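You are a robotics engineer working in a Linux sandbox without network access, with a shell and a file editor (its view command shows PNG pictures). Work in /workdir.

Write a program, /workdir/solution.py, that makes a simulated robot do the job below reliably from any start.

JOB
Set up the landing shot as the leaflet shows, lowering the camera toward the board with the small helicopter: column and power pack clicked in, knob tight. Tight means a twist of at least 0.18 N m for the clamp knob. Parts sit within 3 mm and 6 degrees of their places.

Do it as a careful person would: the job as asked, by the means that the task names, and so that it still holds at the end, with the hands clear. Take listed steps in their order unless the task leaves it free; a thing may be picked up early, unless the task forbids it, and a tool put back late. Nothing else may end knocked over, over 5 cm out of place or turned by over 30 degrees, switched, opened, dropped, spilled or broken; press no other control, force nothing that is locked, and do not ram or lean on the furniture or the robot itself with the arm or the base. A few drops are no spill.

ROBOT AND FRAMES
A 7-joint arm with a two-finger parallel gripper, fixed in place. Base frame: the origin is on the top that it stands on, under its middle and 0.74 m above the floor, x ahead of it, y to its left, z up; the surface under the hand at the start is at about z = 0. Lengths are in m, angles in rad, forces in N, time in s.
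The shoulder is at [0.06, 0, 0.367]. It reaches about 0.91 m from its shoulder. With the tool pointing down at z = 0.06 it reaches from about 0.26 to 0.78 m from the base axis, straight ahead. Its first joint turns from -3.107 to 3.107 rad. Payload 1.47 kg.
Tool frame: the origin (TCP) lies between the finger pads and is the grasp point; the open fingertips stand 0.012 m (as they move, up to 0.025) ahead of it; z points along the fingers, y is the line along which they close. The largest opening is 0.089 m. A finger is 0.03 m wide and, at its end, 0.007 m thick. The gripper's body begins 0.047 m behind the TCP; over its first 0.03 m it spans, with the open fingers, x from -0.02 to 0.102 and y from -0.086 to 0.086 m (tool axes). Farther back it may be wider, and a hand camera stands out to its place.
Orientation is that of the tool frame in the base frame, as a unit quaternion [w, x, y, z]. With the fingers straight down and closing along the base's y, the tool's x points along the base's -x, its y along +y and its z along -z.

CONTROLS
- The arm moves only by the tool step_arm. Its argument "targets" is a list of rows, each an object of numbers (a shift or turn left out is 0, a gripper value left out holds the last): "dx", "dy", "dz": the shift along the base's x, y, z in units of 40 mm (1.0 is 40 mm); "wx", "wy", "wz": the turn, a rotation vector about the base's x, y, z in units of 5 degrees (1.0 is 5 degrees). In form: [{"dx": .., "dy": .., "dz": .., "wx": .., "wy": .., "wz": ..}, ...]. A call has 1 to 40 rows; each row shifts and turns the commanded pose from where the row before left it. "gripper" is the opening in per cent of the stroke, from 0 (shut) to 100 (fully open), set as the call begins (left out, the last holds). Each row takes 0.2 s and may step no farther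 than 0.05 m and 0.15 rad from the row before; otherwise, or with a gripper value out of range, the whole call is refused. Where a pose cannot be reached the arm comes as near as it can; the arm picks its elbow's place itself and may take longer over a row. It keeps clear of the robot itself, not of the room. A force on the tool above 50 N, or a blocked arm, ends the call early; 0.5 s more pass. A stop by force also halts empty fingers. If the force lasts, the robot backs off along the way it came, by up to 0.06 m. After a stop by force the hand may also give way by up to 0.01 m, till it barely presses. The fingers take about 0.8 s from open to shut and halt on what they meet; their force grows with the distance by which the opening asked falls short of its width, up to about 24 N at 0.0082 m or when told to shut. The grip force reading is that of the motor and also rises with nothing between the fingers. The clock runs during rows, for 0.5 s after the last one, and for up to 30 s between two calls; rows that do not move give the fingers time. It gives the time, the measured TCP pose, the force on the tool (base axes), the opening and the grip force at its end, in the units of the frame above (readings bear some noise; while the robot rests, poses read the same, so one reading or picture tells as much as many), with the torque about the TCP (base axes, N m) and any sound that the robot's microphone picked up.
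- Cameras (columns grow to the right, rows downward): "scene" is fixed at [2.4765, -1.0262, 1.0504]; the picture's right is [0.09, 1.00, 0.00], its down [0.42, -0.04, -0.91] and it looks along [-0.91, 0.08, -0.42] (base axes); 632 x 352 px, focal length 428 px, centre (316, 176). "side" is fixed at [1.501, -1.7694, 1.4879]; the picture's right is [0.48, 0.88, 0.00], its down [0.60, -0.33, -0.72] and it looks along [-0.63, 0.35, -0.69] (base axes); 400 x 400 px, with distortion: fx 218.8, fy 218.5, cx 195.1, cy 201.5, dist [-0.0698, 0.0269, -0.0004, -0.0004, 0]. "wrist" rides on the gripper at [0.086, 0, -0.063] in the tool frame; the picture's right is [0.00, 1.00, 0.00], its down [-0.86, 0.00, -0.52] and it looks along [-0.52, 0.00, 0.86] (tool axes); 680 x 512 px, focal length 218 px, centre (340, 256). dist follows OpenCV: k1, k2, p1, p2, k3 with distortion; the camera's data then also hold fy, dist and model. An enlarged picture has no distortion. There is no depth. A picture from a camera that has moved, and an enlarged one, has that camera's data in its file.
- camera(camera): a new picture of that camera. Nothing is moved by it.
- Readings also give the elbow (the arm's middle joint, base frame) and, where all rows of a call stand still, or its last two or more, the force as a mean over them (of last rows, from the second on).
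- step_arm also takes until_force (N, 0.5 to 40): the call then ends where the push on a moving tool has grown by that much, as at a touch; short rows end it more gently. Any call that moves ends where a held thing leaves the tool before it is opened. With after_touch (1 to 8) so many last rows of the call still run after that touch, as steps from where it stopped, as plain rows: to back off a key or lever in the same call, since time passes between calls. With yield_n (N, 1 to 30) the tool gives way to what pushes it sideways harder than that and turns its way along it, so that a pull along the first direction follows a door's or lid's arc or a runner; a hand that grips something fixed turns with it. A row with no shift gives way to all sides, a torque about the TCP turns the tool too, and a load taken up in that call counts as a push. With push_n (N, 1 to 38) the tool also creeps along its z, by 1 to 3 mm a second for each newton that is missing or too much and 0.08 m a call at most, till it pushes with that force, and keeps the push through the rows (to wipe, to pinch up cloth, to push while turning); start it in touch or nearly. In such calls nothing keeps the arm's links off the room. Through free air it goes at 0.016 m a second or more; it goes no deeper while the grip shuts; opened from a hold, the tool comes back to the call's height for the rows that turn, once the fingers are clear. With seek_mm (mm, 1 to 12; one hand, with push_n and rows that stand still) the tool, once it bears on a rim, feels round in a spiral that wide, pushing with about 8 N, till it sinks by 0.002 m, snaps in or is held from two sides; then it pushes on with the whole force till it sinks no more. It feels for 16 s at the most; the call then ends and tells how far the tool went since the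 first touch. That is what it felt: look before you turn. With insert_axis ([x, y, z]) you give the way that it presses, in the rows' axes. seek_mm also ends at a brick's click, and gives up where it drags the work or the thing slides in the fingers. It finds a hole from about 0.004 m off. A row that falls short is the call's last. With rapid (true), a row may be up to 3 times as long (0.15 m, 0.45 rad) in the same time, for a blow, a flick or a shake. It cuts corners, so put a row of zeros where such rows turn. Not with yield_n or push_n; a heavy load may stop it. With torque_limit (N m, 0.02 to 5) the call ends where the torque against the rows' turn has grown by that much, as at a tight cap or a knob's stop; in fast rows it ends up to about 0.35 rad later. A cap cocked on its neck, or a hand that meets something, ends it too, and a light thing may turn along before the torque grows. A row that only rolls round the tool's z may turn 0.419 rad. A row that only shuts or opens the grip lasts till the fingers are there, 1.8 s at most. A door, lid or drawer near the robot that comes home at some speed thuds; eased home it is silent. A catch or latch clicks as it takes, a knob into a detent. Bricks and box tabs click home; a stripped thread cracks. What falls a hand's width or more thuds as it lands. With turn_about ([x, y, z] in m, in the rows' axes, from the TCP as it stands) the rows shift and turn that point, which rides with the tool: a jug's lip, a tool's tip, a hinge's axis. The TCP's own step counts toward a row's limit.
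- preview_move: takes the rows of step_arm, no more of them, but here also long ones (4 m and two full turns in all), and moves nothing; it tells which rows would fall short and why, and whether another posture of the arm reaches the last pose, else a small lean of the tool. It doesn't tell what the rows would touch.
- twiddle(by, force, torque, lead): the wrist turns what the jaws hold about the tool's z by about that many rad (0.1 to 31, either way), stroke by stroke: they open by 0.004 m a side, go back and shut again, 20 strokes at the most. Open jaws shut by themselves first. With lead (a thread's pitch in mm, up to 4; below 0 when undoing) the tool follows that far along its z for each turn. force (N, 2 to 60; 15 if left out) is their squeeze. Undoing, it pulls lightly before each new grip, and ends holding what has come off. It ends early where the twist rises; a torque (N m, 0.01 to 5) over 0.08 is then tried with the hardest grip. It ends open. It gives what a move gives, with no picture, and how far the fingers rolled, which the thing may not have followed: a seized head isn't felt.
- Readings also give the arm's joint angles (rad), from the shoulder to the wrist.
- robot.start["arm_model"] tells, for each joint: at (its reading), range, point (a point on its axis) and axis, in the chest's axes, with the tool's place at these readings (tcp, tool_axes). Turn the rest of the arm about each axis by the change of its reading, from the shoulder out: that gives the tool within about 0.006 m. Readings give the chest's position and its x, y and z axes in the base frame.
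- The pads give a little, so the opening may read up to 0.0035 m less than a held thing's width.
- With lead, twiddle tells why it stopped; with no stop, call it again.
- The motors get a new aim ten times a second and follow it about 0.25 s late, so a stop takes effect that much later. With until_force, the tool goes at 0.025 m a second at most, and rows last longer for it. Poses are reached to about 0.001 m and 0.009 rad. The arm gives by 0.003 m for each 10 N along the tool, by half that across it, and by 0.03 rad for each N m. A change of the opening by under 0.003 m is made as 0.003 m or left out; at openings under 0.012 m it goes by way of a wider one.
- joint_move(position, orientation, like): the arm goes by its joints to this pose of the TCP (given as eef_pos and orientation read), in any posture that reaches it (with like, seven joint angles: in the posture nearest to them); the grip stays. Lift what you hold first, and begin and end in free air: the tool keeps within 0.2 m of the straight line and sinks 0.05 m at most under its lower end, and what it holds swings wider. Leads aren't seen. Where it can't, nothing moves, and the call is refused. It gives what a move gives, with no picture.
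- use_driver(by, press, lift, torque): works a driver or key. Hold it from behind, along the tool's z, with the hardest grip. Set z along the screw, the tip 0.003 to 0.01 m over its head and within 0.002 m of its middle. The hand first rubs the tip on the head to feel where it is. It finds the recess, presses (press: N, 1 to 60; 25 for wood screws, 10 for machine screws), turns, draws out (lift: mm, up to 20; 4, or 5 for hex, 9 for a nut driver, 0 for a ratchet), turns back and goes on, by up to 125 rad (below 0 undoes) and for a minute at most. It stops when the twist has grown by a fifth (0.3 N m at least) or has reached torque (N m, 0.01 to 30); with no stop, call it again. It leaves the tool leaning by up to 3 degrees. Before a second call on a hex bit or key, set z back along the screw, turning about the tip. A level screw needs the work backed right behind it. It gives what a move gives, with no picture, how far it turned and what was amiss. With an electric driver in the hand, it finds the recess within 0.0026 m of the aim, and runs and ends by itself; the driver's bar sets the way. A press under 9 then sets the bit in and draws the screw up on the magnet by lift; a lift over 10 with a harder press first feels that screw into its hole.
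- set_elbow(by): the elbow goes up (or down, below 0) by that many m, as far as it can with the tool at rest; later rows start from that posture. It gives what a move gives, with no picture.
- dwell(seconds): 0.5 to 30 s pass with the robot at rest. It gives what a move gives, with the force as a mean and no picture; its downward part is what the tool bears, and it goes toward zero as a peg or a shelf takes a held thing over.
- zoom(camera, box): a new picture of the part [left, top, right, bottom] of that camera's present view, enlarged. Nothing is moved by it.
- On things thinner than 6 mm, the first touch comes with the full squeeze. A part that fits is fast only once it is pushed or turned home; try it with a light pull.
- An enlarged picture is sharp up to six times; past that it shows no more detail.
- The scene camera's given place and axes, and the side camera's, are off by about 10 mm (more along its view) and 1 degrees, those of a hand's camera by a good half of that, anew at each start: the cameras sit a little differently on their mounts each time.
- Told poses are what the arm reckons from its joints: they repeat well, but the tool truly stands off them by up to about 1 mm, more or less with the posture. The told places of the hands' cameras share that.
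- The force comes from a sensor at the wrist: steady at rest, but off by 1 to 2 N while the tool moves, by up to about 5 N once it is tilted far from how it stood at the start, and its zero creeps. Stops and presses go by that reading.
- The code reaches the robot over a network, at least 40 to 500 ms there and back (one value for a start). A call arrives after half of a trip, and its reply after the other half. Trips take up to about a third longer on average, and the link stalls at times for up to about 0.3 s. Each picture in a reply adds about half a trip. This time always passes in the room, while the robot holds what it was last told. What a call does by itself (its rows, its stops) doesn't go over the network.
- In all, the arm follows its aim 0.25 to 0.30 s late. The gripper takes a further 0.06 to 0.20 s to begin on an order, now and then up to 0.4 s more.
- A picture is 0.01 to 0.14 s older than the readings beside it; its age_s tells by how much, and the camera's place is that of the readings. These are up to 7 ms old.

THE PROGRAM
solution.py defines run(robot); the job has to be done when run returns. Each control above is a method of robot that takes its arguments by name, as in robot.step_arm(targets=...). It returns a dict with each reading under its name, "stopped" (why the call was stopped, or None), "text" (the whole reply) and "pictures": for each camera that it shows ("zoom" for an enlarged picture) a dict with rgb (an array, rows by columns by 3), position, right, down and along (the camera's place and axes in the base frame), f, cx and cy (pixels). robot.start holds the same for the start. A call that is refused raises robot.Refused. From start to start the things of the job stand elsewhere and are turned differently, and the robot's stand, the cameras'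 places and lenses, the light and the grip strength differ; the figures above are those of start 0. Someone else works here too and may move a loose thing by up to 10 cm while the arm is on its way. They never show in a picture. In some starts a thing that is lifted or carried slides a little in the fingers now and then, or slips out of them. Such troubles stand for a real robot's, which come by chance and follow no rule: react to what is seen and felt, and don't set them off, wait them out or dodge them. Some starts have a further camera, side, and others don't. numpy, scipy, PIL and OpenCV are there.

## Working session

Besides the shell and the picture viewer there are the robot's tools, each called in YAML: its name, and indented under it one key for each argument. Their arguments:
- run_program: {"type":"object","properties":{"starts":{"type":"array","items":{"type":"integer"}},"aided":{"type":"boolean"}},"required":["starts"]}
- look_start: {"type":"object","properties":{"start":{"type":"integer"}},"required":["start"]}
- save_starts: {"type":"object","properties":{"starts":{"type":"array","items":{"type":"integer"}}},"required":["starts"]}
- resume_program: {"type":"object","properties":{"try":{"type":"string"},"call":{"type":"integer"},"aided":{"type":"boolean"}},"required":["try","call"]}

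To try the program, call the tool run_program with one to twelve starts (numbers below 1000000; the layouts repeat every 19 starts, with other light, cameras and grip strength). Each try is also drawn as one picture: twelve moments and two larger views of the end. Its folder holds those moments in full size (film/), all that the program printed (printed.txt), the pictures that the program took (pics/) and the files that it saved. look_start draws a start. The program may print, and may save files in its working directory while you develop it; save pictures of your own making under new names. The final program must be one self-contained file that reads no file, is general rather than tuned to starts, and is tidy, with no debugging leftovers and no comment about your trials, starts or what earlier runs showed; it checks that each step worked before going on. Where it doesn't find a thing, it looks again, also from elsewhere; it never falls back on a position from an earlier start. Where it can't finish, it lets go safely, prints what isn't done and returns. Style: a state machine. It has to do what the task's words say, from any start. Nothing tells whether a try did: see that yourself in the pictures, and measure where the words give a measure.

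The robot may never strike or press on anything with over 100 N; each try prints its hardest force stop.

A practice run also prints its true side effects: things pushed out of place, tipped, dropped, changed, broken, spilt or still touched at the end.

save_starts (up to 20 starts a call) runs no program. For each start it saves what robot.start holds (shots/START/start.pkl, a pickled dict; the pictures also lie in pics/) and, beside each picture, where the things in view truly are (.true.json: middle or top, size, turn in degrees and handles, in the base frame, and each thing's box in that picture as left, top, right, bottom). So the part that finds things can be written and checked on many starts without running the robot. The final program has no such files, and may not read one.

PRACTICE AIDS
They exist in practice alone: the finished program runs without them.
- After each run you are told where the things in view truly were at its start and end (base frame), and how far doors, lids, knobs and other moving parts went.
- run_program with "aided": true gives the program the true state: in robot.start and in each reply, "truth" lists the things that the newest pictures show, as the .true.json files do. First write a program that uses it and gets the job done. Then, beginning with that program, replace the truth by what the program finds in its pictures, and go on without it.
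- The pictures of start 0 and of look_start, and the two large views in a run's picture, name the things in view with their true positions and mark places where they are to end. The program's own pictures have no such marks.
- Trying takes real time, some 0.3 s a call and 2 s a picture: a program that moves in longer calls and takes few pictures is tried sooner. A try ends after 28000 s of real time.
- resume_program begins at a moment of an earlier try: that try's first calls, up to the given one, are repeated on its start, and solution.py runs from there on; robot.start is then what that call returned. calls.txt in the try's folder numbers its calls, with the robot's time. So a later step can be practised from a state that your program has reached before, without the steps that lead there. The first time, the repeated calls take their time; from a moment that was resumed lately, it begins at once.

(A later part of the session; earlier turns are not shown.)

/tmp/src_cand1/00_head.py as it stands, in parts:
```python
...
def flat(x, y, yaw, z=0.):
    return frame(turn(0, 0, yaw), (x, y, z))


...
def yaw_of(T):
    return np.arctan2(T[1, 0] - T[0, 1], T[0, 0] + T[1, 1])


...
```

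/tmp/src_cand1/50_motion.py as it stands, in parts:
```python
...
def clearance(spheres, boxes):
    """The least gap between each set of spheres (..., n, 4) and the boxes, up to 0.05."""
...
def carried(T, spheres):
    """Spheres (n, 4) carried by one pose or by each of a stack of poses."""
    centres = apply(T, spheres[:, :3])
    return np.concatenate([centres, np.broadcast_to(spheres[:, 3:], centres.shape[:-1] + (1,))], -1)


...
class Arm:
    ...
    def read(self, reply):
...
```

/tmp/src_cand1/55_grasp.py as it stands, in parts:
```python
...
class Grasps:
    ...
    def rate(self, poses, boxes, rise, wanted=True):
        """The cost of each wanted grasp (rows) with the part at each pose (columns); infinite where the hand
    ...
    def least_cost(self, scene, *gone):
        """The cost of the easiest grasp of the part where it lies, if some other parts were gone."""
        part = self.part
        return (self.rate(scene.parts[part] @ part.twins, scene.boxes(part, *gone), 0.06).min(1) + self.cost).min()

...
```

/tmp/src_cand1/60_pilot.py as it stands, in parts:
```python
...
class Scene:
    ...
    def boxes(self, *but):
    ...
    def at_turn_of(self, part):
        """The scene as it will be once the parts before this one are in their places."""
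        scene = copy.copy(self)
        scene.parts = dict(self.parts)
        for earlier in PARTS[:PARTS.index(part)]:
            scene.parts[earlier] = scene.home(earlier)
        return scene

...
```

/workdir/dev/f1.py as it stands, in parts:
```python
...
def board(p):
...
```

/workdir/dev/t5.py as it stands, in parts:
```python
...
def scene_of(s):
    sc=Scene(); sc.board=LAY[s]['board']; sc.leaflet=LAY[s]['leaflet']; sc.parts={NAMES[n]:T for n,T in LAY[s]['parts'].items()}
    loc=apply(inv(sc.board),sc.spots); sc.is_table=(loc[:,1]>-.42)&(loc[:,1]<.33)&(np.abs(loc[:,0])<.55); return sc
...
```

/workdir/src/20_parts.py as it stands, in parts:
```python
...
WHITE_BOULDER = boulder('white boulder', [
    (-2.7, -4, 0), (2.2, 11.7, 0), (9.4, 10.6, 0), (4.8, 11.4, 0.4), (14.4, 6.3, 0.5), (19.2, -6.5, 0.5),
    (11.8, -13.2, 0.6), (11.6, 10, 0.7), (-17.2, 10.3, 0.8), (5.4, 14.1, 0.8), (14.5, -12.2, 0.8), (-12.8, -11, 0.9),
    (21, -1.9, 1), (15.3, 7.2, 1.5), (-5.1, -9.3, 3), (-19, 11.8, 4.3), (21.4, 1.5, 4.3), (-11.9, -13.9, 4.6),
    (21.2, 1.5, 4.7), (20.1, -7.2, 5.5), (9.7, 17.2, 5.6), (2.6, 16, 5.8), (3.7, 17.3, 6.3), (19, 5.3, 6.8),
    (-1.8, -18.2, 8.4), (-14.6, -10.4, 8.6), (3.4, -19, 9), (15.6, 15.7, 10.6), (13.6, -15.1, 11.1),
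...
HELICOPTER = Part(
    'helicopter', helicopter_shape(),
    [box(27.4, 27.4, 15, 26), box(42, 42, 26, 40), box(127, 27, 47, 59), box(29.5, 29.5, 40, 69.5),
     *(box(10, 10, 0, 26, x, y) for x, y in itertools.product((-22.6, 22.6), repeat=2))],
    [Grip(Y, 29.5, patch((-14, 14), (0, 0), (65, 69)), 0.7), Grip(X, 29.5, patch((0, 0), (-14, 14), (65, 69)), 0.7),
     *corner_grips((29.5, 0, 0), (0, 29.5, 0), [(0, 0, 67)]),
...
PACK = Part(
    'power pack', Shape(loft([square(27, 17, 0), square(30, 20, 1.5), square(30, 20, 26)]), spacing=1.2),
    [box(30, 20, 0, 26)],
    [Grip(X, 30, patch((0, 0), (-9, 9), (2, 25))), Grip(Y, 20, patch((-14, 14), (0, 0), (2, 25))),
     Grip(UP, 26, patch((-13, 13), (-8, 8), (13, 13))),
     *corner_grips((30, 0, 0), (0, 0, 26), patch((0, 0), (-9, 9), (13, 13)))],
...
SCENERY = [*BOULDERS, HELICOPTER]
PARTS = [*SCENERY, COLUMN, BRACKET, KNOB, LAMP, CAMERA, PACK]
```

```bash
cd /workdir; cat dev/lib.py dev/sim.py dev/t27.py dev/x_script.py dev/x_skip.py dev/x_drop.py; ls runs | tail -20; ls runs/058_start220 runs/058_start221 | head -40
```

```text
import glob as _g
for _f in sorted(_g.glob('/workdir/src/*.py')): exec(compile(open(_f).read(),_f,'exec'))
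import pickle, json, glob, time, sys, os
np.set_printoptions(precision=4,suppress=True,linewidth=200)
def show(name,rgb): cv2.imwrite(name,np.ascontiguousarray(rgb[...,::-1]))
def draw(view, bodies, others=(), im=None, col=(255,0,255)):
    im=view.rgb.copy() if im is None else im
    for shape,T in bodies:
        idx=view.visible_edges(shape,T,[b for b in list(bodies)+list(others) if b[0] is not shape])
        for u,v in view.project(apply(T,shape.points[idx])):
            cv2.circle(im,(int(u*16),int(v*16)),int(16*.8),col,-1,cv2.LINE_AA,4)
    return im
def label(im,s):
    im=np.ascontiguousarray(im); cv2.putText(im,str(s),(4,22),0,.7,(0,0,0),4); cv2.putText(im,str(s),(4,22),0,.7,(255,255,0),2); return im
def grid(ims,cols,sc=1,name='/workdir/pics/m.png'):
    ims=[cv2.resize(i,None,fx=sc,fy=sc,interpolation=cv2.INTER_AREA) for i in ims]
    while len(ims)%cols: ims.append(ims[0]*0)
    show(name,np.vstack([np.hstack(ims[i:i+cols]) for i in range(0,len(ims),cols)]))
def start_of(s): return pickle.load(open(f'/workdir/shots/{s}/start.pkl','rb'))
def truth_of(s):
    T={}
    for f in glob.glob(f'/workdir/shots/{s}/pics/*.true.json'):
        for t in json.load(open(f))['things']: T[t['name']]=t
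    return T
class FakeRobot:
    def __init__(s,st): s.start=st
def ldv(f,mount=None):
    p=pickle.load(open(f,'rb')); p['rgb']=cv2.imdecode(p['png'],1)
    v=View(p,p['tool'],p['mount'] if mount is None else mount,p['width']); v.p=p
    tr=p.get('truth') or []
    if isinstance(tr,dict): tr=tr['things']
    v.truth={t['name']:t for t in tr}
    return v
NAMES={'black boulder':BLACK_BOULDER,'white boulder':WHITE_BOULDER,'small helicopter':HELICOPTER,'column':COLUMN,'camera bracket':BRACKET,'clamp knob':KNOB,'ring lamp':LAMP,'descent camera':CAMERA,'power pack':PACK}
def true_pose(t):
    p=NAMES[t['name']]; R=turn(0,0,np.radians(t['yaw']))
    if t['tilt']>45: R=R@(turn(0,np.radians(t['tilt']),0) if p is COLUMN else turn(-np.radians(t['tilt']),0,0))
    mid=p.shape.middle*[1,1,1] if 'boulder' not in p.name else np.array([0,0,.015])
    return frame(R,t['centre'])@shift(*-mid)
class _U(pickle.Unpickler):
    def persistent_load(s,n): return next(p for p in PARTS if p.name==n)
def ldstate(f): return _U(open(glob.glob(f)[0],'rb')).load()
def ldv2(f):
    p=pickle.load(open(glob.glob(f)[0],'rb')); p['rgb']=cv2.imdecode(p['png'],1)
    v=View(p,p['tool'],p['mount'],p['width'],p['tone']); v.truth={NAMES[t['name']]:t for t in p['truth']}; v.name=os.path.basename(f)[:-4]; return v
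# kinematic dry run of the whole state machine on synthetic layouts
exec(open('/workdir/dev/t20.py').read())
import traceback
START=start_of(0); kin=pl.kin
class Dummy:
    def __init__(s,t): s.tool=t
class Bot:
    class Refused(Exception): pass
    def __init__(s): s.start=START; s.q=np.array(START['joint angles']); s.T=kin.forward(s.q)[0][0]; s.w=STROKE; s.notes=[]; s.n=0
    def reply(s,**k):
        x,y,z,w=Rot.from_matrix(s.T[:3,:3]).as_quat(); s.n+=1
        return {'orientation':[w,x,y,z],'eef_pos':s.T[:3,3].tolist(),'joint angles':s.q.tolist(),'width':s.w,'contact_force':[0,0,0],'stopped':None,'text':'',**k}
    def note(s,m):
        if not s.notes or s.notes[-1].split(':')[0]!=(s.state+':'): s.notes.append(s.state+': '+m)
    def watch(s,Q):
        j=s.job; sc=j.scene; T=kin.forward(Q)[0]; st=s.state.split('_')[0]
        boxes=sc.boxes(j.part) if st in('pick','release','tighten','press','set','true') else sc.boxes()
        g=min(pl.gaps(Q,boxes).min(),clearance(carried(T,hand_spheres(s.w)),boxes).min())
        if g<-.0015: s.note('hand/arm gap %.1f'%(1000*g))
        if j.pilot.held is not None and st in('carry','pick'):
            g=clearance(carried(T@j.pilot.in_hand,j.pilot.held.spheres),sc.boxes()); g=g[lowest(T@j.pilot.in_hand,j.pilot.held.spheres)>.005]
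            if len(g) and g.min()<-.003: s.note('load gap %.1f'%(1000*g.min()))
    def track(s,targets):
        T,q,Q,short=s.T,s.q,[],False
        for r in targets:
            d=np.array([r.get(k,0) for k in ROW_KEYS])*ROW_UNITS; T=frame(turn(*d[3:])@T[:3,:3],T[:3,3]+d[:3])
            qq,ok=kin.inverse(T,q,margin=.02); q=qq[0]; Q.append(q); short|=not ok[0] and norm(kin.forward(q)[0][0][:3,3]-T[:3,3])>.002
        return T,np.array(Q),short
    def preview_move(s,targets): return {'text':'fall short' if s.track(targets)[2] else ''}
    def step_arm(s,targets,gripper=None,**k):
        if gripper is not None: s.w=gripper/100*STROKE if gripper>0 else s.job.width-.0005 if s.state.startswith('pick') else 0.
        T,Q,short=s.track(targets)
        if short: s.note('falls short')
        s.T,s.q=T,Q[-1]; s.watch(Q)
        return s.reply(heard='snap' if k.get('push_n',0)>10 else '')
    def joint_move(s,position,orientation,like):
        w,x,y,z=orientation; T=frame(Rot.from_quat([x,y,z,w]).as_matrix(),position); q,ok=kin.inverse(T,np.array(like),margin=.02)
        if not ok[0]: raise s.Refused('no way there')
        s.watch(np.linspace(s.q,q[0],25)); s.T,s.q=T,q[0]; return s.reply()
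    def twiddle(s,**k): return s.reply(stopped='rose to the torque')
Arm.look=lambda s,*a:Dummy(s.pose)
def _lower(s,level,force): s.arm.move_by((level-s.arm.aim[2,3])*UP); return 0.
Pilot.lower=_lower
Spotter.scan=lambda s,*a:None
def _rel(s,part,views,stances=()):
    if stances:
        T=s.scene.parts[part]; st=max(part.stances,key=lambda U:(part.twins[:,:3,:3]@T[2,:3]@U[2,:3]).max())
        best=max((part.twins[:,:3,:3]@st[2,:3]),key=lambda u:u@T[2,:3]); R=Rot.align_vectors([UP],[T[:3,:3]@best])[0].as_matrix()@T[:3,:3]
        s.scene.parts[part]=shift(*apply(T,part.balance)*(1,1,0))@part.set_on_table(R)
Spotter.relocate=_rel
Spotter.measure_held=lambda s,v:None
Spotter.measure_seat=lambda s,part,v,held=():s.scene.home(part)
def _mp(s,parts,point,distance,sides):
    tried=[]
    for _ in range(sides): s.pilot.face(point,distance,0.65,tried); tried.append(s.arm.pose)
    for p in parts: s.scene.parts[p]=p.turned_like(s.scene.parts[p],s.scene.home(p))
Spotter.measure_placed=_mp
def dry(seed,verbose=False):
    sc=synth(seed) if seed>=19 else scene_of(seed); bot=Bot(); job=Job.__new__(Job); G0=Grasps
    globals()['Grasps']=lambda p,planner:GR[p]
    try: job.__init__(bot)
    finally: globals()['Grasps']=G0
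    for g in GR.values(): g.used.clear(); g.shunned.clear()
    bot.job=job; J=job.scene; J.board=sc.board; J.is_table=sc.is_table; job.arm.mount=CAMERA_IN_TOOL.copy(); J.floor=SEARCH_HEIGHT; bot.state='look'
    for p in PARTS:
        if p not in sc.parts: sc.parts[p]=shift(*sc.free_spots(p,np.array([.4,0,0]))[0])@p.stances[0]
    try:
        tried=[]
        for _ in range(5): job.pilot.face(J.board[:3,3],.3,.45,tried[-4:]); tried.append(job.arm.pose)
        job.pilot.face(apply(J.board,(0,.2,.12)),.36,.8)
    except Trouble as e: bot.note(str(e))
    J.leaflet=sc.leaflet; J.parts=sc.parts; state=job.survey; hist=[]
    while state is not None:
        bot.state=state.__name__+'_'+(job.part.name[:3] if job.part else '')
        if verbose: print(bot.state,job.arm.pose[:3,3],job.arm.q.round(2))
        try: state=state()
        except Exception as e:
            bot.note(('' if isinstance(e,Trouble) else traceback.format_exc()[-300:])+str(e)); job.troubles+=1
            if job.troubles==1 and job.part: _P(open('/tmp/tr_%d_%s.pk'%(seed,job.part.name.replace(' ','-')),'wb')).dump(vars(J))
            state=None if state==job.give_up or job.troubles>5 else job.recover
    notes=collections.Counter(bot.notes)
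    return ('ok  ' if len(J.done)==9 else 'FAIL')+' tries %d '%sum(job.tries.values())+'; '.join('%s x%d'%kv if kv[1]>1 else kv[0] for kv in notes.items())
if sys.argv[0].endswith('sim.py'):
  for seed in (range(*map(int,sys.argv[1:])) if sys.argv[1]!='l' else map(int,sys.argv[2:])):
    t=time.time(); print('%3d'%seed,dry(seed),round(time.time()-t),flush=True)
# parts dropped on the board near their homes
exec(open('/workdir/dev/t20.py').read())
def near_home(s,p,seed):
    rng=np.random.default_rng([s,PARTS.index(p),seed]); sc=scene_of(s).at_turn_of(p); home=apply(sc.home(p),p.shape.middle)*(1,1,0); k=rng.integers(min(len(p.stances),4))
    if p is COLUMN: k=1
    for _ in range(5000):
        to=home+np.r_[rng.normal(size=2)*.05,0]; g=sc.ground_under(to)
        U=flat(*to[:2],rng.uniform(0,7),g[2]+.0015*(g[2]>0))@p.stances[k]; sp=carried(U,p.spheres-(0,0,0,.002))
        if g[2]>0 and clearance(sp,[b for b in sc.boxes(p) if not(b[1][0]==.14 and b[1][1]==.115 or b[1][0]==.163)])>.001:
            sc.parts[p]=U; return sc,k
if sys.argv[0].endswith('t27.py'):
  for p in [PARTS[int(a)] for a in sys.argv[1].split(',')]:
    t=time.time(); out=[]
    for s in range(19):
        sc,k=near_home(s,p,int(sys.argv[2])); G=GR[p]; m=np.round(1000*apply(inv(sc.board)@sc.parts[p],p.shape.middle)[:2]).astype(int).tolist()
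        if np.isfinite(G.least_cost(sc)): out.append('.'); continue
        one=[S for S in SCENERY if np.isfinite(G.least_cost(sc,S))]
        out.append('\n  %d st%d %s: '%(s,k,m)+(' '.join('%s(%.1f)'%(S.name[:3],GR[S].least_cost(sc)) for S in one) if one else 'all' if np.isfinite(G.least_cost(sc,*SCENERY)) else 'NONE')+' ')
    print(p.name,''.join(out),'[%d s]'%(time.time()-t),flush=True)

SCRIPT={HELICOPTER:[(.0295,1),(.0545,1),(.0545,1),(.0274,2)]}
_plan=Grasps.plan
def plan(self,scene,to_table=False):
    part=self.part; steps=SCRIPT.get(part)
    while steps:
        w,k=steps.pop(0); here,boxes=scene.parts[part],scene.boxes(part)
        pick=self.rate(here@part.twins,boxes,0.06); _,settles,_,down=self.ways_down; settled=np.searchsorted(settles,settles)
        tot=(pick.min(1)+self.cost+np.where(np.abs(self.widths-w)<1e-4,0,np.inf))[:,None]+np.where(settles==k,down,np.inf)
        spots=scene.free_spots(part,here[:3,3])
        for _ in range(10):
            g,way=np.unravel_index(tot.argmin(),tot.shape)
            if np.isinf(tot[g,way]): break
            st=self.stage(g,way,settled[way],self.cost,boxes,spots)
            if st is not None: log('  SCRIPT',w,k,'way',way); return g,part.twins[pick[g].argmin()],st
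            tot[g,way]=np.inf
        log('  SCRIPT skip',w,k,np.isfinite(pick.min(1)[np.abs(self.widths-w)<1e-4]).sum())
    return _plan(self,scene,to_table)
Grasps.plan=plan
MOST_TRIES=30

_next=Job.next_part
def _np(self):
    for p in BOULDERS:
        if p in self.scene.parts: self.scene.done.add(p)
    return _next(self)
Job.next_part=_np


RNG=np.random.default_rng(); COUNT=collections.Counter()
def _next(self): return next((p for p in BOULDERS[:1] if COUNT[p]<13),None)
def choose(self):
    scene=self.scene; self.grasp=None
    self.spotter.examine(); self.part=part=_next(self)
    for p in BOULDERS:
        if p in scene.parts and COUNT[p]: log('  REST',p.name,COUNT[p],np.round(scene.parts[p][2,:3],3).tolist(),mm(apply(scene.parts[p],p.shape.middle)),DEV['truth'][p]['centre'],DEV['truth'][p]['tilt'])
    if part is None: raise Halt
    if part not in scene.parts: return self.survey
    g=self.grasps[part]; c=g.rate(scene.parts[part]@part.twins,scene.boxes(part),0.06)[:,0]+g.cost
    self.grasp=int(c.argmin()); self.stage=None; self.width=g.widths[self.grasp]
    if np.isinf(c.min()): COUNT[part]=99; log('  NO GRASP'); return self.choose
    return self.approach
def carry(self):
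    pilot,part,scene,arm=self.pilot,self.part,self.scene,self.arm
    spot=max(scene.free_spots(part,scene.board[:3,3]),key=lambda s:norm(scene.spots[~scene.is_table]-s).min())
    tools=ATTITUDES[RNG.permutation(len(ATTITUDES))[:80]].copy(); tools=tools[tools[:,2,2]>-.7]; tools[:,:3,3]=spot
    tools=over(tools,pilot.load(),0,0.012); q,c=pilot.planner.postures(np.stack([over(tools,pilot.load(),0.04),tools],1),scene.boxes(),arm.q)
    k=(c+RNG.uniform(0,1,len(c))).argmin(); pilot.travel(over(tools[k],pilot.load(),0.04),q[k]); arm.go_to(tools[k])
    scene.lost_at[part]=apply(arm.pose@pilot.in_hand,part.balance); pilot.held=None; arm.set_opening(0.08); pilot.rise(0.04); COUNT[part]+=1
    return self.survey
Job.next_part=_next; Job.choose=_wrap(choose); Job.carry=_wrap(carry)
052_start209
052_start210
052_start211
053_start205
054_start205
055_start205
056_start205
057_start205
058_start212
058_start213
058_start214
058_start215
058_start216
058_start217
058_start218
058_start219
058_start220
058_start221
058_start222
058_start224
runs/058_start220:
calls.txt
film
film.png
pics
printed.txt
solution.py

runs/058_start221:
calls.txt
film
film.png
pics
printed.txt
solution.py
```

```bash
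cd /workdir; cat runs/058_start220/printed.txt; echo ----; cat runs/058_start221/printed.txt; ls runs/058_start220/film runs/058_start221/film; ls runs/058_start220/pics | wc -l;  sed -n 225,250p runs/058_start220/calls.txt | cut -c1-200; sed -n 345,375p runs/058_start221/calls.txt | cut -c1-200; cat dev/t20.py
```

```text
carry: the arm was stopped: the held thing left the tool; the commanded pose is now the measured one
The lamp does not show.
The lamp does not show.
The lamp does not show.
Not done: lamp, camera, power pack
----
carry: the arm was stopped: the held thing left the tool; the commanded pose is now the measured one
choose: no way to grasp the power pack
choose: no way to grasp the power pack
choose: no way to grasp the power pack
choose: no way to grasp the power pack
choose: no way to grasp the power pack
choose: no way to grasp the power pack
choose: no way to grasp the power pack
choose: no way to grasp the power pack
choose: no way to grasp the power pack
choose: no way to grasp the power pack
Not done: power pack
runs/058_start220/film:
00_0s.png
01_31s.png
02_67s.png
03_93s.png
04_118s.png
05_164s.png
06_208s.png
07_288s.png
08_432s.png
09_580s.png
10_802s.png
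11_853s.png

runs/058_start221/film:
00_0s.png
01_40s.png
02_63s.png
03_107s.png
04_150s.png
05_213s.png
06_267s.png
07_369s.png
08_622s.png
09_815s.png
10_913s.png
11_1031s.png
382
225 540.4 s joint_move
226 540.5 s camera
227 540.7 s zoom
228 541.6 s step_arm
229 541.7 s zoom
230 541.9 s preview_move
231 542.7 s step_arm
232 545.8 s step_arm
233 547.5 s step_arm
234 549.7 s step_arm
235 549.9 s zoom
236 552.4 s joint_move
237 552.8 s step_arm
238 556.0 s joint_move
239 556.0 s camera
240 556.2 s zoom
241 559.4 s joint_move
242 559.4 s camera
243 560.9 s joint_move
244 561.0 s camera
245 564.1 s joint_move
246 564.1 s camera
247 565.9 s joint_move
248 566.0 s camera
249 566.2 s zoom
250 568.7 s joint_move
345 740.5 s joint_move
346 740.6 s camera
347 740.9 s zoom
348 742.1 s step_arm
349 742.2 s zoom
350 742.7 s preview_move
351 743.6 s step_arm
352 747.3 s step_arm
353 748.8 s step_arm
354 751.1 s step_arm
355 751.2 s zoom
356 753.1 s joint_move
357 754.6 s joint_move
358 755.9 s step_arm
359 758.0 s joint_move
360 758.1 s camera
361 758.4 s zoom
362 762.9 s joint_move
363 763.0 s zoom
364 764.4 s joint_move
365 766.1 s joint_move
366 767.1 s joint_move
367 767.2 s zoom
368 768.5 s joint_move
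369 773.5 s joint_move
370 774.5 s joint_move
371 774.7 s zoom
372 783.8 s step_arm
373 789.1 s joint_move
374 790.1 s joint_move
375 790.2 s zoom
exec(open('/workdir/dev/t5.py').read())
def synth(seed):
    rng=np.random.default_rng(seed); s=seed%19; sc=scene_of(s); old=sc.parts; sc.parts={}
    d=flat(*rng.normal(size=2)*.02,0); sc.board=d@sc.board; sc.leaflet=d@sc.leaflet
    for p,T in old.items():
        for k in range(3000):
            mid=apply(T,p.shape.middle)*(1,1,0); to=mid+np.r_[rng.normal(size=2)*(.045+k*1e-4),0]
            U=shift(*to)@flat(0,0,rng.uniform(0,7))@shift(*-mid)@T
            sp=carried(U,p.spheres-(0,0,0,.002)); f=sp.copy(); f[:,2]=.08; g=sp.copy(); g[:,2]=.01; loc=apply(inv(sc.board),to)
            if (.155<norm(to) and norm(apply(U,p.shape.middle)-(.06,0,.367))<.903 and clearance(f,STAND_BOXES)>-.005 and clearance(sp,placed(sc.leaflet,LEAFLET_BOXES))>.018 and clearance(g,placed(sc.board,BOARD_BOXES))>.012 and -.36<loc[1]<.27
                and clearance(g,[b for o,V in sc.parts.items() for b in placed(V,o.boxes)]+[(shift(9,9,9),np.ones(3),False)])>.025 and clearance(sp,[b for o,V in sc.parts.items() for b in placed(V,o.boxes)])>.025): break
        sc.parts[p]=U
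    return sc
class _P(pickle.Pickler):
    def persistent_id(s,o): return o.name if isinstance(o,Part) else None
def play(sc):
    out=''; [g.used.clear() for g in GR.values()]; fails=[]
    for n,p in enumerate(PARTS):
        if p in sc.parts:
            later=[l for l in PARTS[n+1:] if l in sc.parts]
            if np.isinf(GR[p].least_cost(sc)):
                for l in later:
                    if np.isfinite(GR[p].least_cost(sc,l)): out+=' AWAY '+l.name[:3]+chain(sc,l,True)+'|'; break
            elif p is COLUMN:
                for l in later:
                    if GR[l].least_cost(sc.at_turn_of(l))>GR[l].least_cost(sc)+1: out+=' EARLY '+l.name[:3]+chain(sc,l,True)+'|'
            T=sc.parts[p]; snap=copy.copy(sc); snap.parts=dict(sc.parts); c=chain(sc,p); out+=' '+p.name[:3]+c+'|'
            if 'FAIL' in c or 'LOOP' in c: m=apply(T,p.shape.middle); out+='(r%.2f %s)'%(norm(m[:2]),m[:2].round(2)); fails.append((p.name,vars(snap)))
        sc.parts[p]=sc.home(p)
    return out,fails
if sys.argv[0].endswith('t20.py'):
  for seed in range(*map(int,sys.argv[1:])):
    t=time.time(); out,fails=play(synth(seed)); print('%3d'%seed,out,round(time.time()-t),flush=True)
    for n,v in fails: _P(open('/tmp/fail_%d_%s.pk'%(seed,n.replace(' ','-')),'wb')).dump(v)
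```

View /workdir/runs/058_start220/film.png

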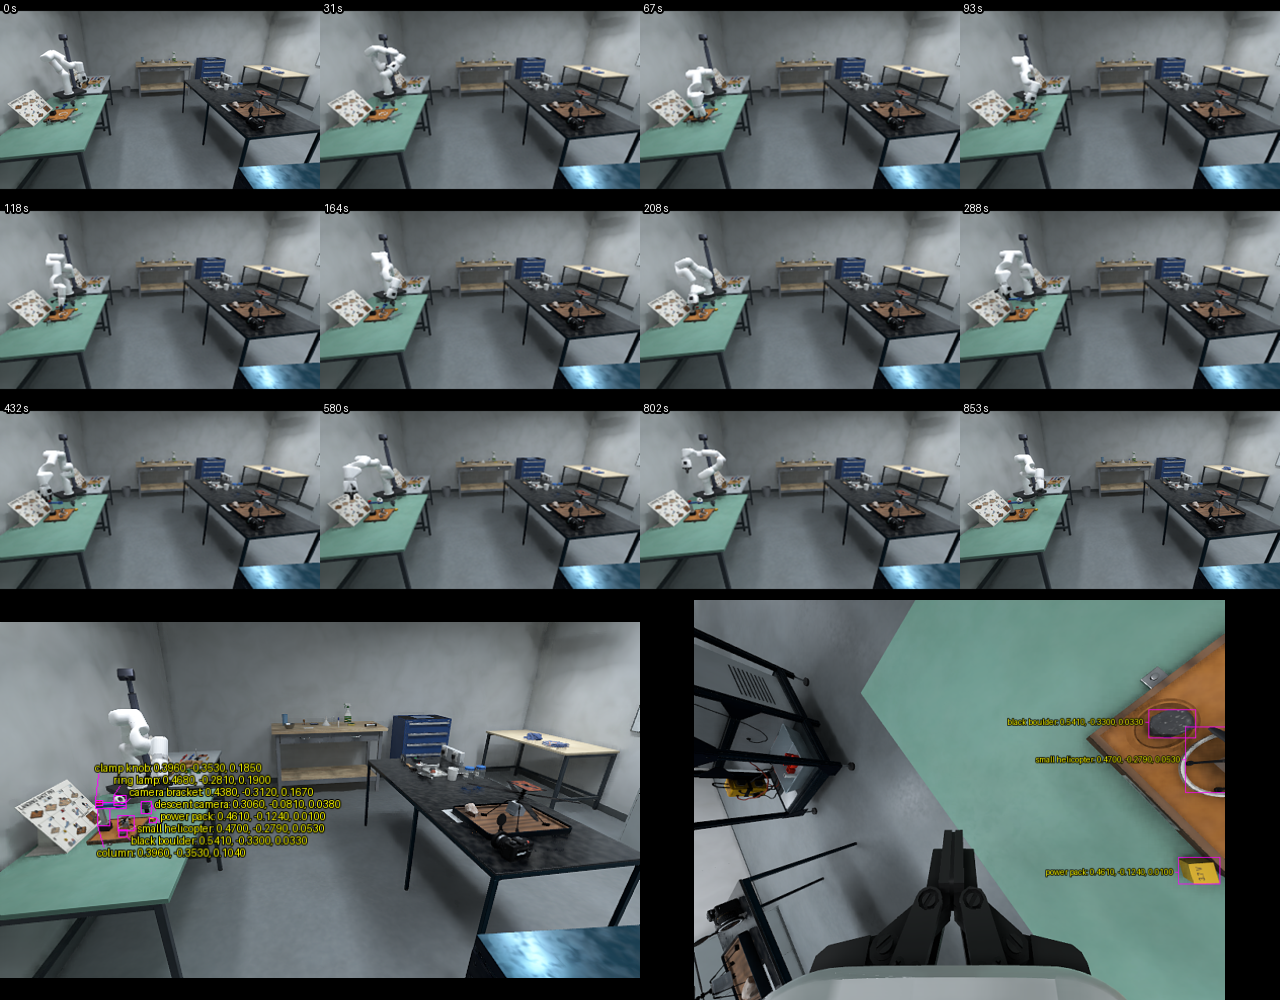

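View /workdir/runs/058_start221/film.png

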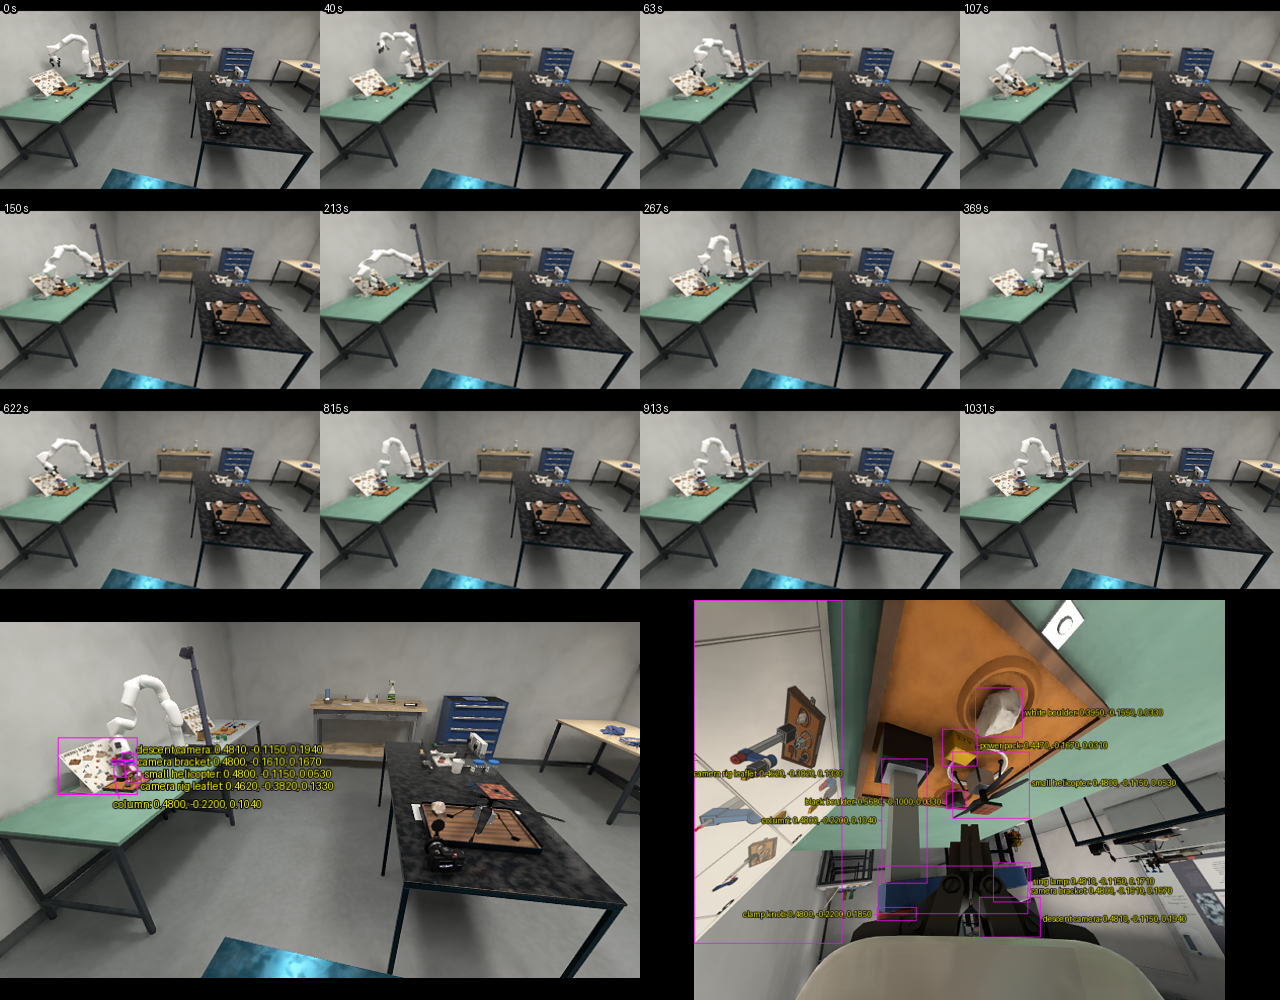

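```bash
cd /workdir; cat dev/t5.py; nproc; cat > dev/t28.py <<'E'
exec(open('/workdir/dev/t20.py').read())
# map of the board: share of yaws for which a dropped part can be grasped, as is / with one piece gone / with all gone
p=PARTS[int(sys.argv[1])]; G=GR[p]; rng=np.random.default_rng(1)
for s in map(int,sys.argv[2:]):
    base=scene_of(s).at_turn_of(p); print('layout',s,'board',base.board[:2,3].round(2),'yaw',round(np.degrees(yaw_of(base.board))))
    for y in (90,65,40,20,-5,-30,-55,-85):
        row=''
        for x in range(-110,111,20):
            cell=''
            for k in range(2):
                sc=copy.copy(base); sc.parts=dict(base.parts)
                U=sc.board@flat(x/1000,y/1000,rng.uniform(0,7),.0195)@p.stances[rng.integers(min(len(p.stances),4))]; sp=carried(U,p.spheres-(0,0,0,.002))
                if clearance(sp,[b for b in sc.boxes(p) if not(b[1][0]==.14 and b[1][1]==.115 or b[1][0]==.163)])<.0: cell+=' '; continue
                sc.parts[p]=U
                if np.isfinite(G.least_cost(sc)): cell+='.'; continue
                if np.isinf(G.least_cost(sc,*SCENERY)): cell+='#'; continue
                cell+=next((S.name[0] for S in SCENERY if np.isfinite(G.least_cost(sc,S))),'2')
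            row+=cell+'|'
        print('%4d'%y,row,flush=True)
E
for s in 12 0 3 7; do (OMP_NUM_THREADS=1 timeout 550 python dev/t28.py 8 $s > /tmp/m$s.txt 2>&1 &) ; done; sleep 100; cat /tmp/m12.txt /tmp/m0.txt /tmp/m3.txt /tmp/m7.txt
```

```text
exec(open('/workdir/dev/lib.py').read())
LAY=pickle.load(open('/workdir/dev/layouts2.pkl','rb'))
pl=Planner(start_of(0)); GR={p:Grasps(p,pl) for p in PARTS}
lean=lambda T:round(np.degrees(np.arccos(np.clip(-T[2,2],-1,1))))
def scene_of(s):
    sc=Scene(); sc.board=LAY[s]['board']; sc.leaflet=LAY[s]['leaflet']; sc.parts={NAMES[n]:T for n,T in LAY[s]['parts'].items()}
    loc=apply(inv(sc.board),sc.spots); sc.is_table=(loc[:,1]>-.42)&(loc[:,1]<.33)&(np.abs(loc[:,0])<.55); return sc
def chain(sc,p,early=False):
    out=''
    for k in range(6):
        here=sc.parts[p]
        try: i,tw,stage=GR[p].plan(sc,early)
        except Trouble: return out+' FAIL'
        G=GR[p].poses[i]
        out+=' %d>%d'%(lean(here@tw@G),lean((sc.home(p) if stage is None else stage)@G))
        if p in BOULDERS: out+='w%d'%(1000*GR[p].widths[i])
        if stage is None: return out
        sc.parts[p]=stage; out+='*'
        if early: return out+str(stage[:2,3].round(2))
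    return out+' LOOP'
if sys.argv[0].endswith('t5.py'):
  for s in [int(a) for a in sys.argv[1:]] or range(19):
    [g.used.clear() for g in GR.values()]; sc=scene_of(s); out='%2d'%s; t=time.time()
    for n,p in enumerate(PARTS):
        if p is COLUMN:
            for l in PARTS[4:]:
                if l in sc.parts and GR[l].least_cost(sc.at_turn_of(l))>GR[l].least_cost(sc)+1: out+=' EARLY '+l.name[:3]+chain(sc,l,True)+'|'
        if p in sc.parts: out+=' '+p.name[:3]+chain(sc,p)+'|'
        sc.parts[p]=sc.home(p)
    print(out,round(time.time()-t),flush=True)
2
layout 12 board [ 0.48 -0.14] yaw 180
  90 . |..|  |. |  |  |  |  | .|. |  | .|
  65 ..|..|..|..|  |  |  |  |..|..|..|..|
  40 ..|..|..|..|#2|  |  |# |..| w|  |. |
layout 0 board [0.52 0.19] yaw 0
  90 . |..|  |. |  |  |  |  | .|. |  | .|
  65 ..|..|..|..|  |  |  |  |#.|..|..|..|
  40 ..|..|..|..|#2|  |  |# |..| w|  |. |
layout 3 board [0.42 0.19] yaw 0
  90 . |..|  |. |  |  |  |  | .|. |  | .|
  65 ..|..|..|..|  |  |  |  |..|..|..|..|
  40 ..|..|..|..|#2|  |  |# |..| w|  |. |
layout 7 board [0.47 0.29] yaw 0
  90 . |..|  |. |  |  |  |  | .|. |  | .|
  65 ..|..|..|..|  |  |  |  |#.|..|..|..|
  40 ..|..|..|..|#2|  |  |# |..| w|  |. |
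```

```bash
sleep 200; cat /tmp/m12.txt /tmp/m0.txt /tmp/m3.txt /tmp/m7.txt
```

```text
layout 12 board [ 0.48 -0.14] yaw 180
  90 . |..|  |. |  |  |  |  | .|. |  | .|
  65 ..|..|..|..|  |  |  |  |..|..|..|..|
  40 ..|..|..|..|#2|  |  |# |..| w|  |. |
  20 ..|..|..|..|#h|##|##|#2|ww|  |  |  |
  -5 ..|.b|..|hh| #|  |  | #|2w|  |  |  |
 -30   |  |  |b2|  |  |  |  |hw|w.|..|..|
 -55   |  |  |2 |h |  |  |h |.h|..|..|..|
 -85 ..|..|..|..|..|..|..|..|..|..|..|..|
layout 0 board [0.52 0.19] yaw 0
  90 . |..|  |. |  |  |  |  | .|. |  | .|
  65 ..|..|..|..|  |  |  |  |#.|..|..|..|
  40 ..|..|..|..|#2|  |  |# |..| w|  |. |
  20 ..|..|..|..|#h|##|##|#2|ww|  |  |  |
  -5 ..|.b|..|bh| #|  |  | #|2w|  |  |  |
 -30   |  |  |bb|  |  |  |  |hw|w.|..|..|
 -55   |  |  |b |h |  |  |h |.h|..|..|..|
 -85 ..|..|..|..|..|..|..|..|..|..|..|..|
layout 3 board [0.42 0.19] yaw 0
  90 . |..|  |. |  |  |  |  | .|. |  | .|
  65 ..|..|..|..|  |  |  |  |..|..|..|..|
  40 ..|..|..|..|#2|  |  |# |..| w|  |. |
  20 ..|..|..|..|#h|##|##|#2|ww|  |  |  |
  -5 ..|.b|..|bh| #|  |  | #|2w|  |  |  |
 -30   |  |  |b2|  |  |  |  |hw|w.|..|..|
 -55   |  |  |2 |h |  |  |h |.h|..|..|..|
 -85 ..|..|..|..|..|..|..|..|..|..|..|..|
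layout 7 board [0.47 0.29] yaw 0
  90 . |..|  |. |  |  |  |  | .|. |  | .|
  65 ..|..|..|..|  |  |  |  |#.|..|..|..|
  40 ..|..|..|..|#2|  |  |# |..| w|  |. |
  20 ..|..|..|..|#h|##|##|#2|ww|  |  |  |
  -5 ..|.b|..|bh| #|  |  | #|2w|  |  |  |
 -30   |  |  |bb|  |  |  |  |hw|w.|..|..|
 -55   |  |  |b |h |  |  |h |.h|..|..|..|
 -85 ..|..|..|..|..|..|..|..|..|..|..|..|
```

```bash
cd /workdir; cat > dev/t29.py <<'E'
exec(open('/workdir/dev/t20.py').read())
# window of closing directions for the standing pack (20 mm grip only) at places under the bracket
p=PACK; G=GR[p]; base=scene_of(12).at_turn_of(p)
for x,y in ((33,22),(10,22),(-10,22),(30,40),(-33,22),(30,5)):
  for gone in ((),(WHITE_BOULDER,),(HELICOPTER,),SCENERY):
    row=''
    for yaw in range(-90,90,10):
        sc=copy.copy(base); sc.parts=dict(base.parts); sc.parts[p]=sc.board@flat(x/1000,y/1000,np.radians(yaw),.0195)@p.stances[0]
        c=G.rate(sc.parts[p]@p.twins,sc.boxes(p,*gone),.06,np.abs(G.widths-.02)<1e-4).min()
        row+='.' if np.isinf(c) else str(min(9,int(c)))
    print((x,y),''.join(g.name[0] for g in gone).ljust(3),row,flush=True)
E
time python dev/t29.py
```

```text
(33, 22)     ..................
(33, 22) w   .........211......
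(33, 22) h   .....111000.......
(33, 22) bwh ....10000001......
(10, 22)     ..................
(10, 22) w   ..................
(10, 22) h   ..................
(10, 22) bwh .......3..........
(-10, 22)     ..................
(-10, 22) w   ..................
(-10, 22) h   ..................
(-10, 22) bwh ..................
(30, 40)     ..................
(30, 40) w   ..................
(30, 40) h   .....111..........
(30, 40) bwh ...12111..........
(-33, 22)     .......1..........
(-33, 22) w   .......1..........
(-33, 22) h   .......10000011...
(-33, 22) bwh .......10000001...
(30, 5)     ..................
(30, 5) w   ............21....
(30, 5) h   ........310011....
(30, 5) bwh .....23.110000....
real	0m49.884s
user	0m48.450s
sys	0m1.496s
```

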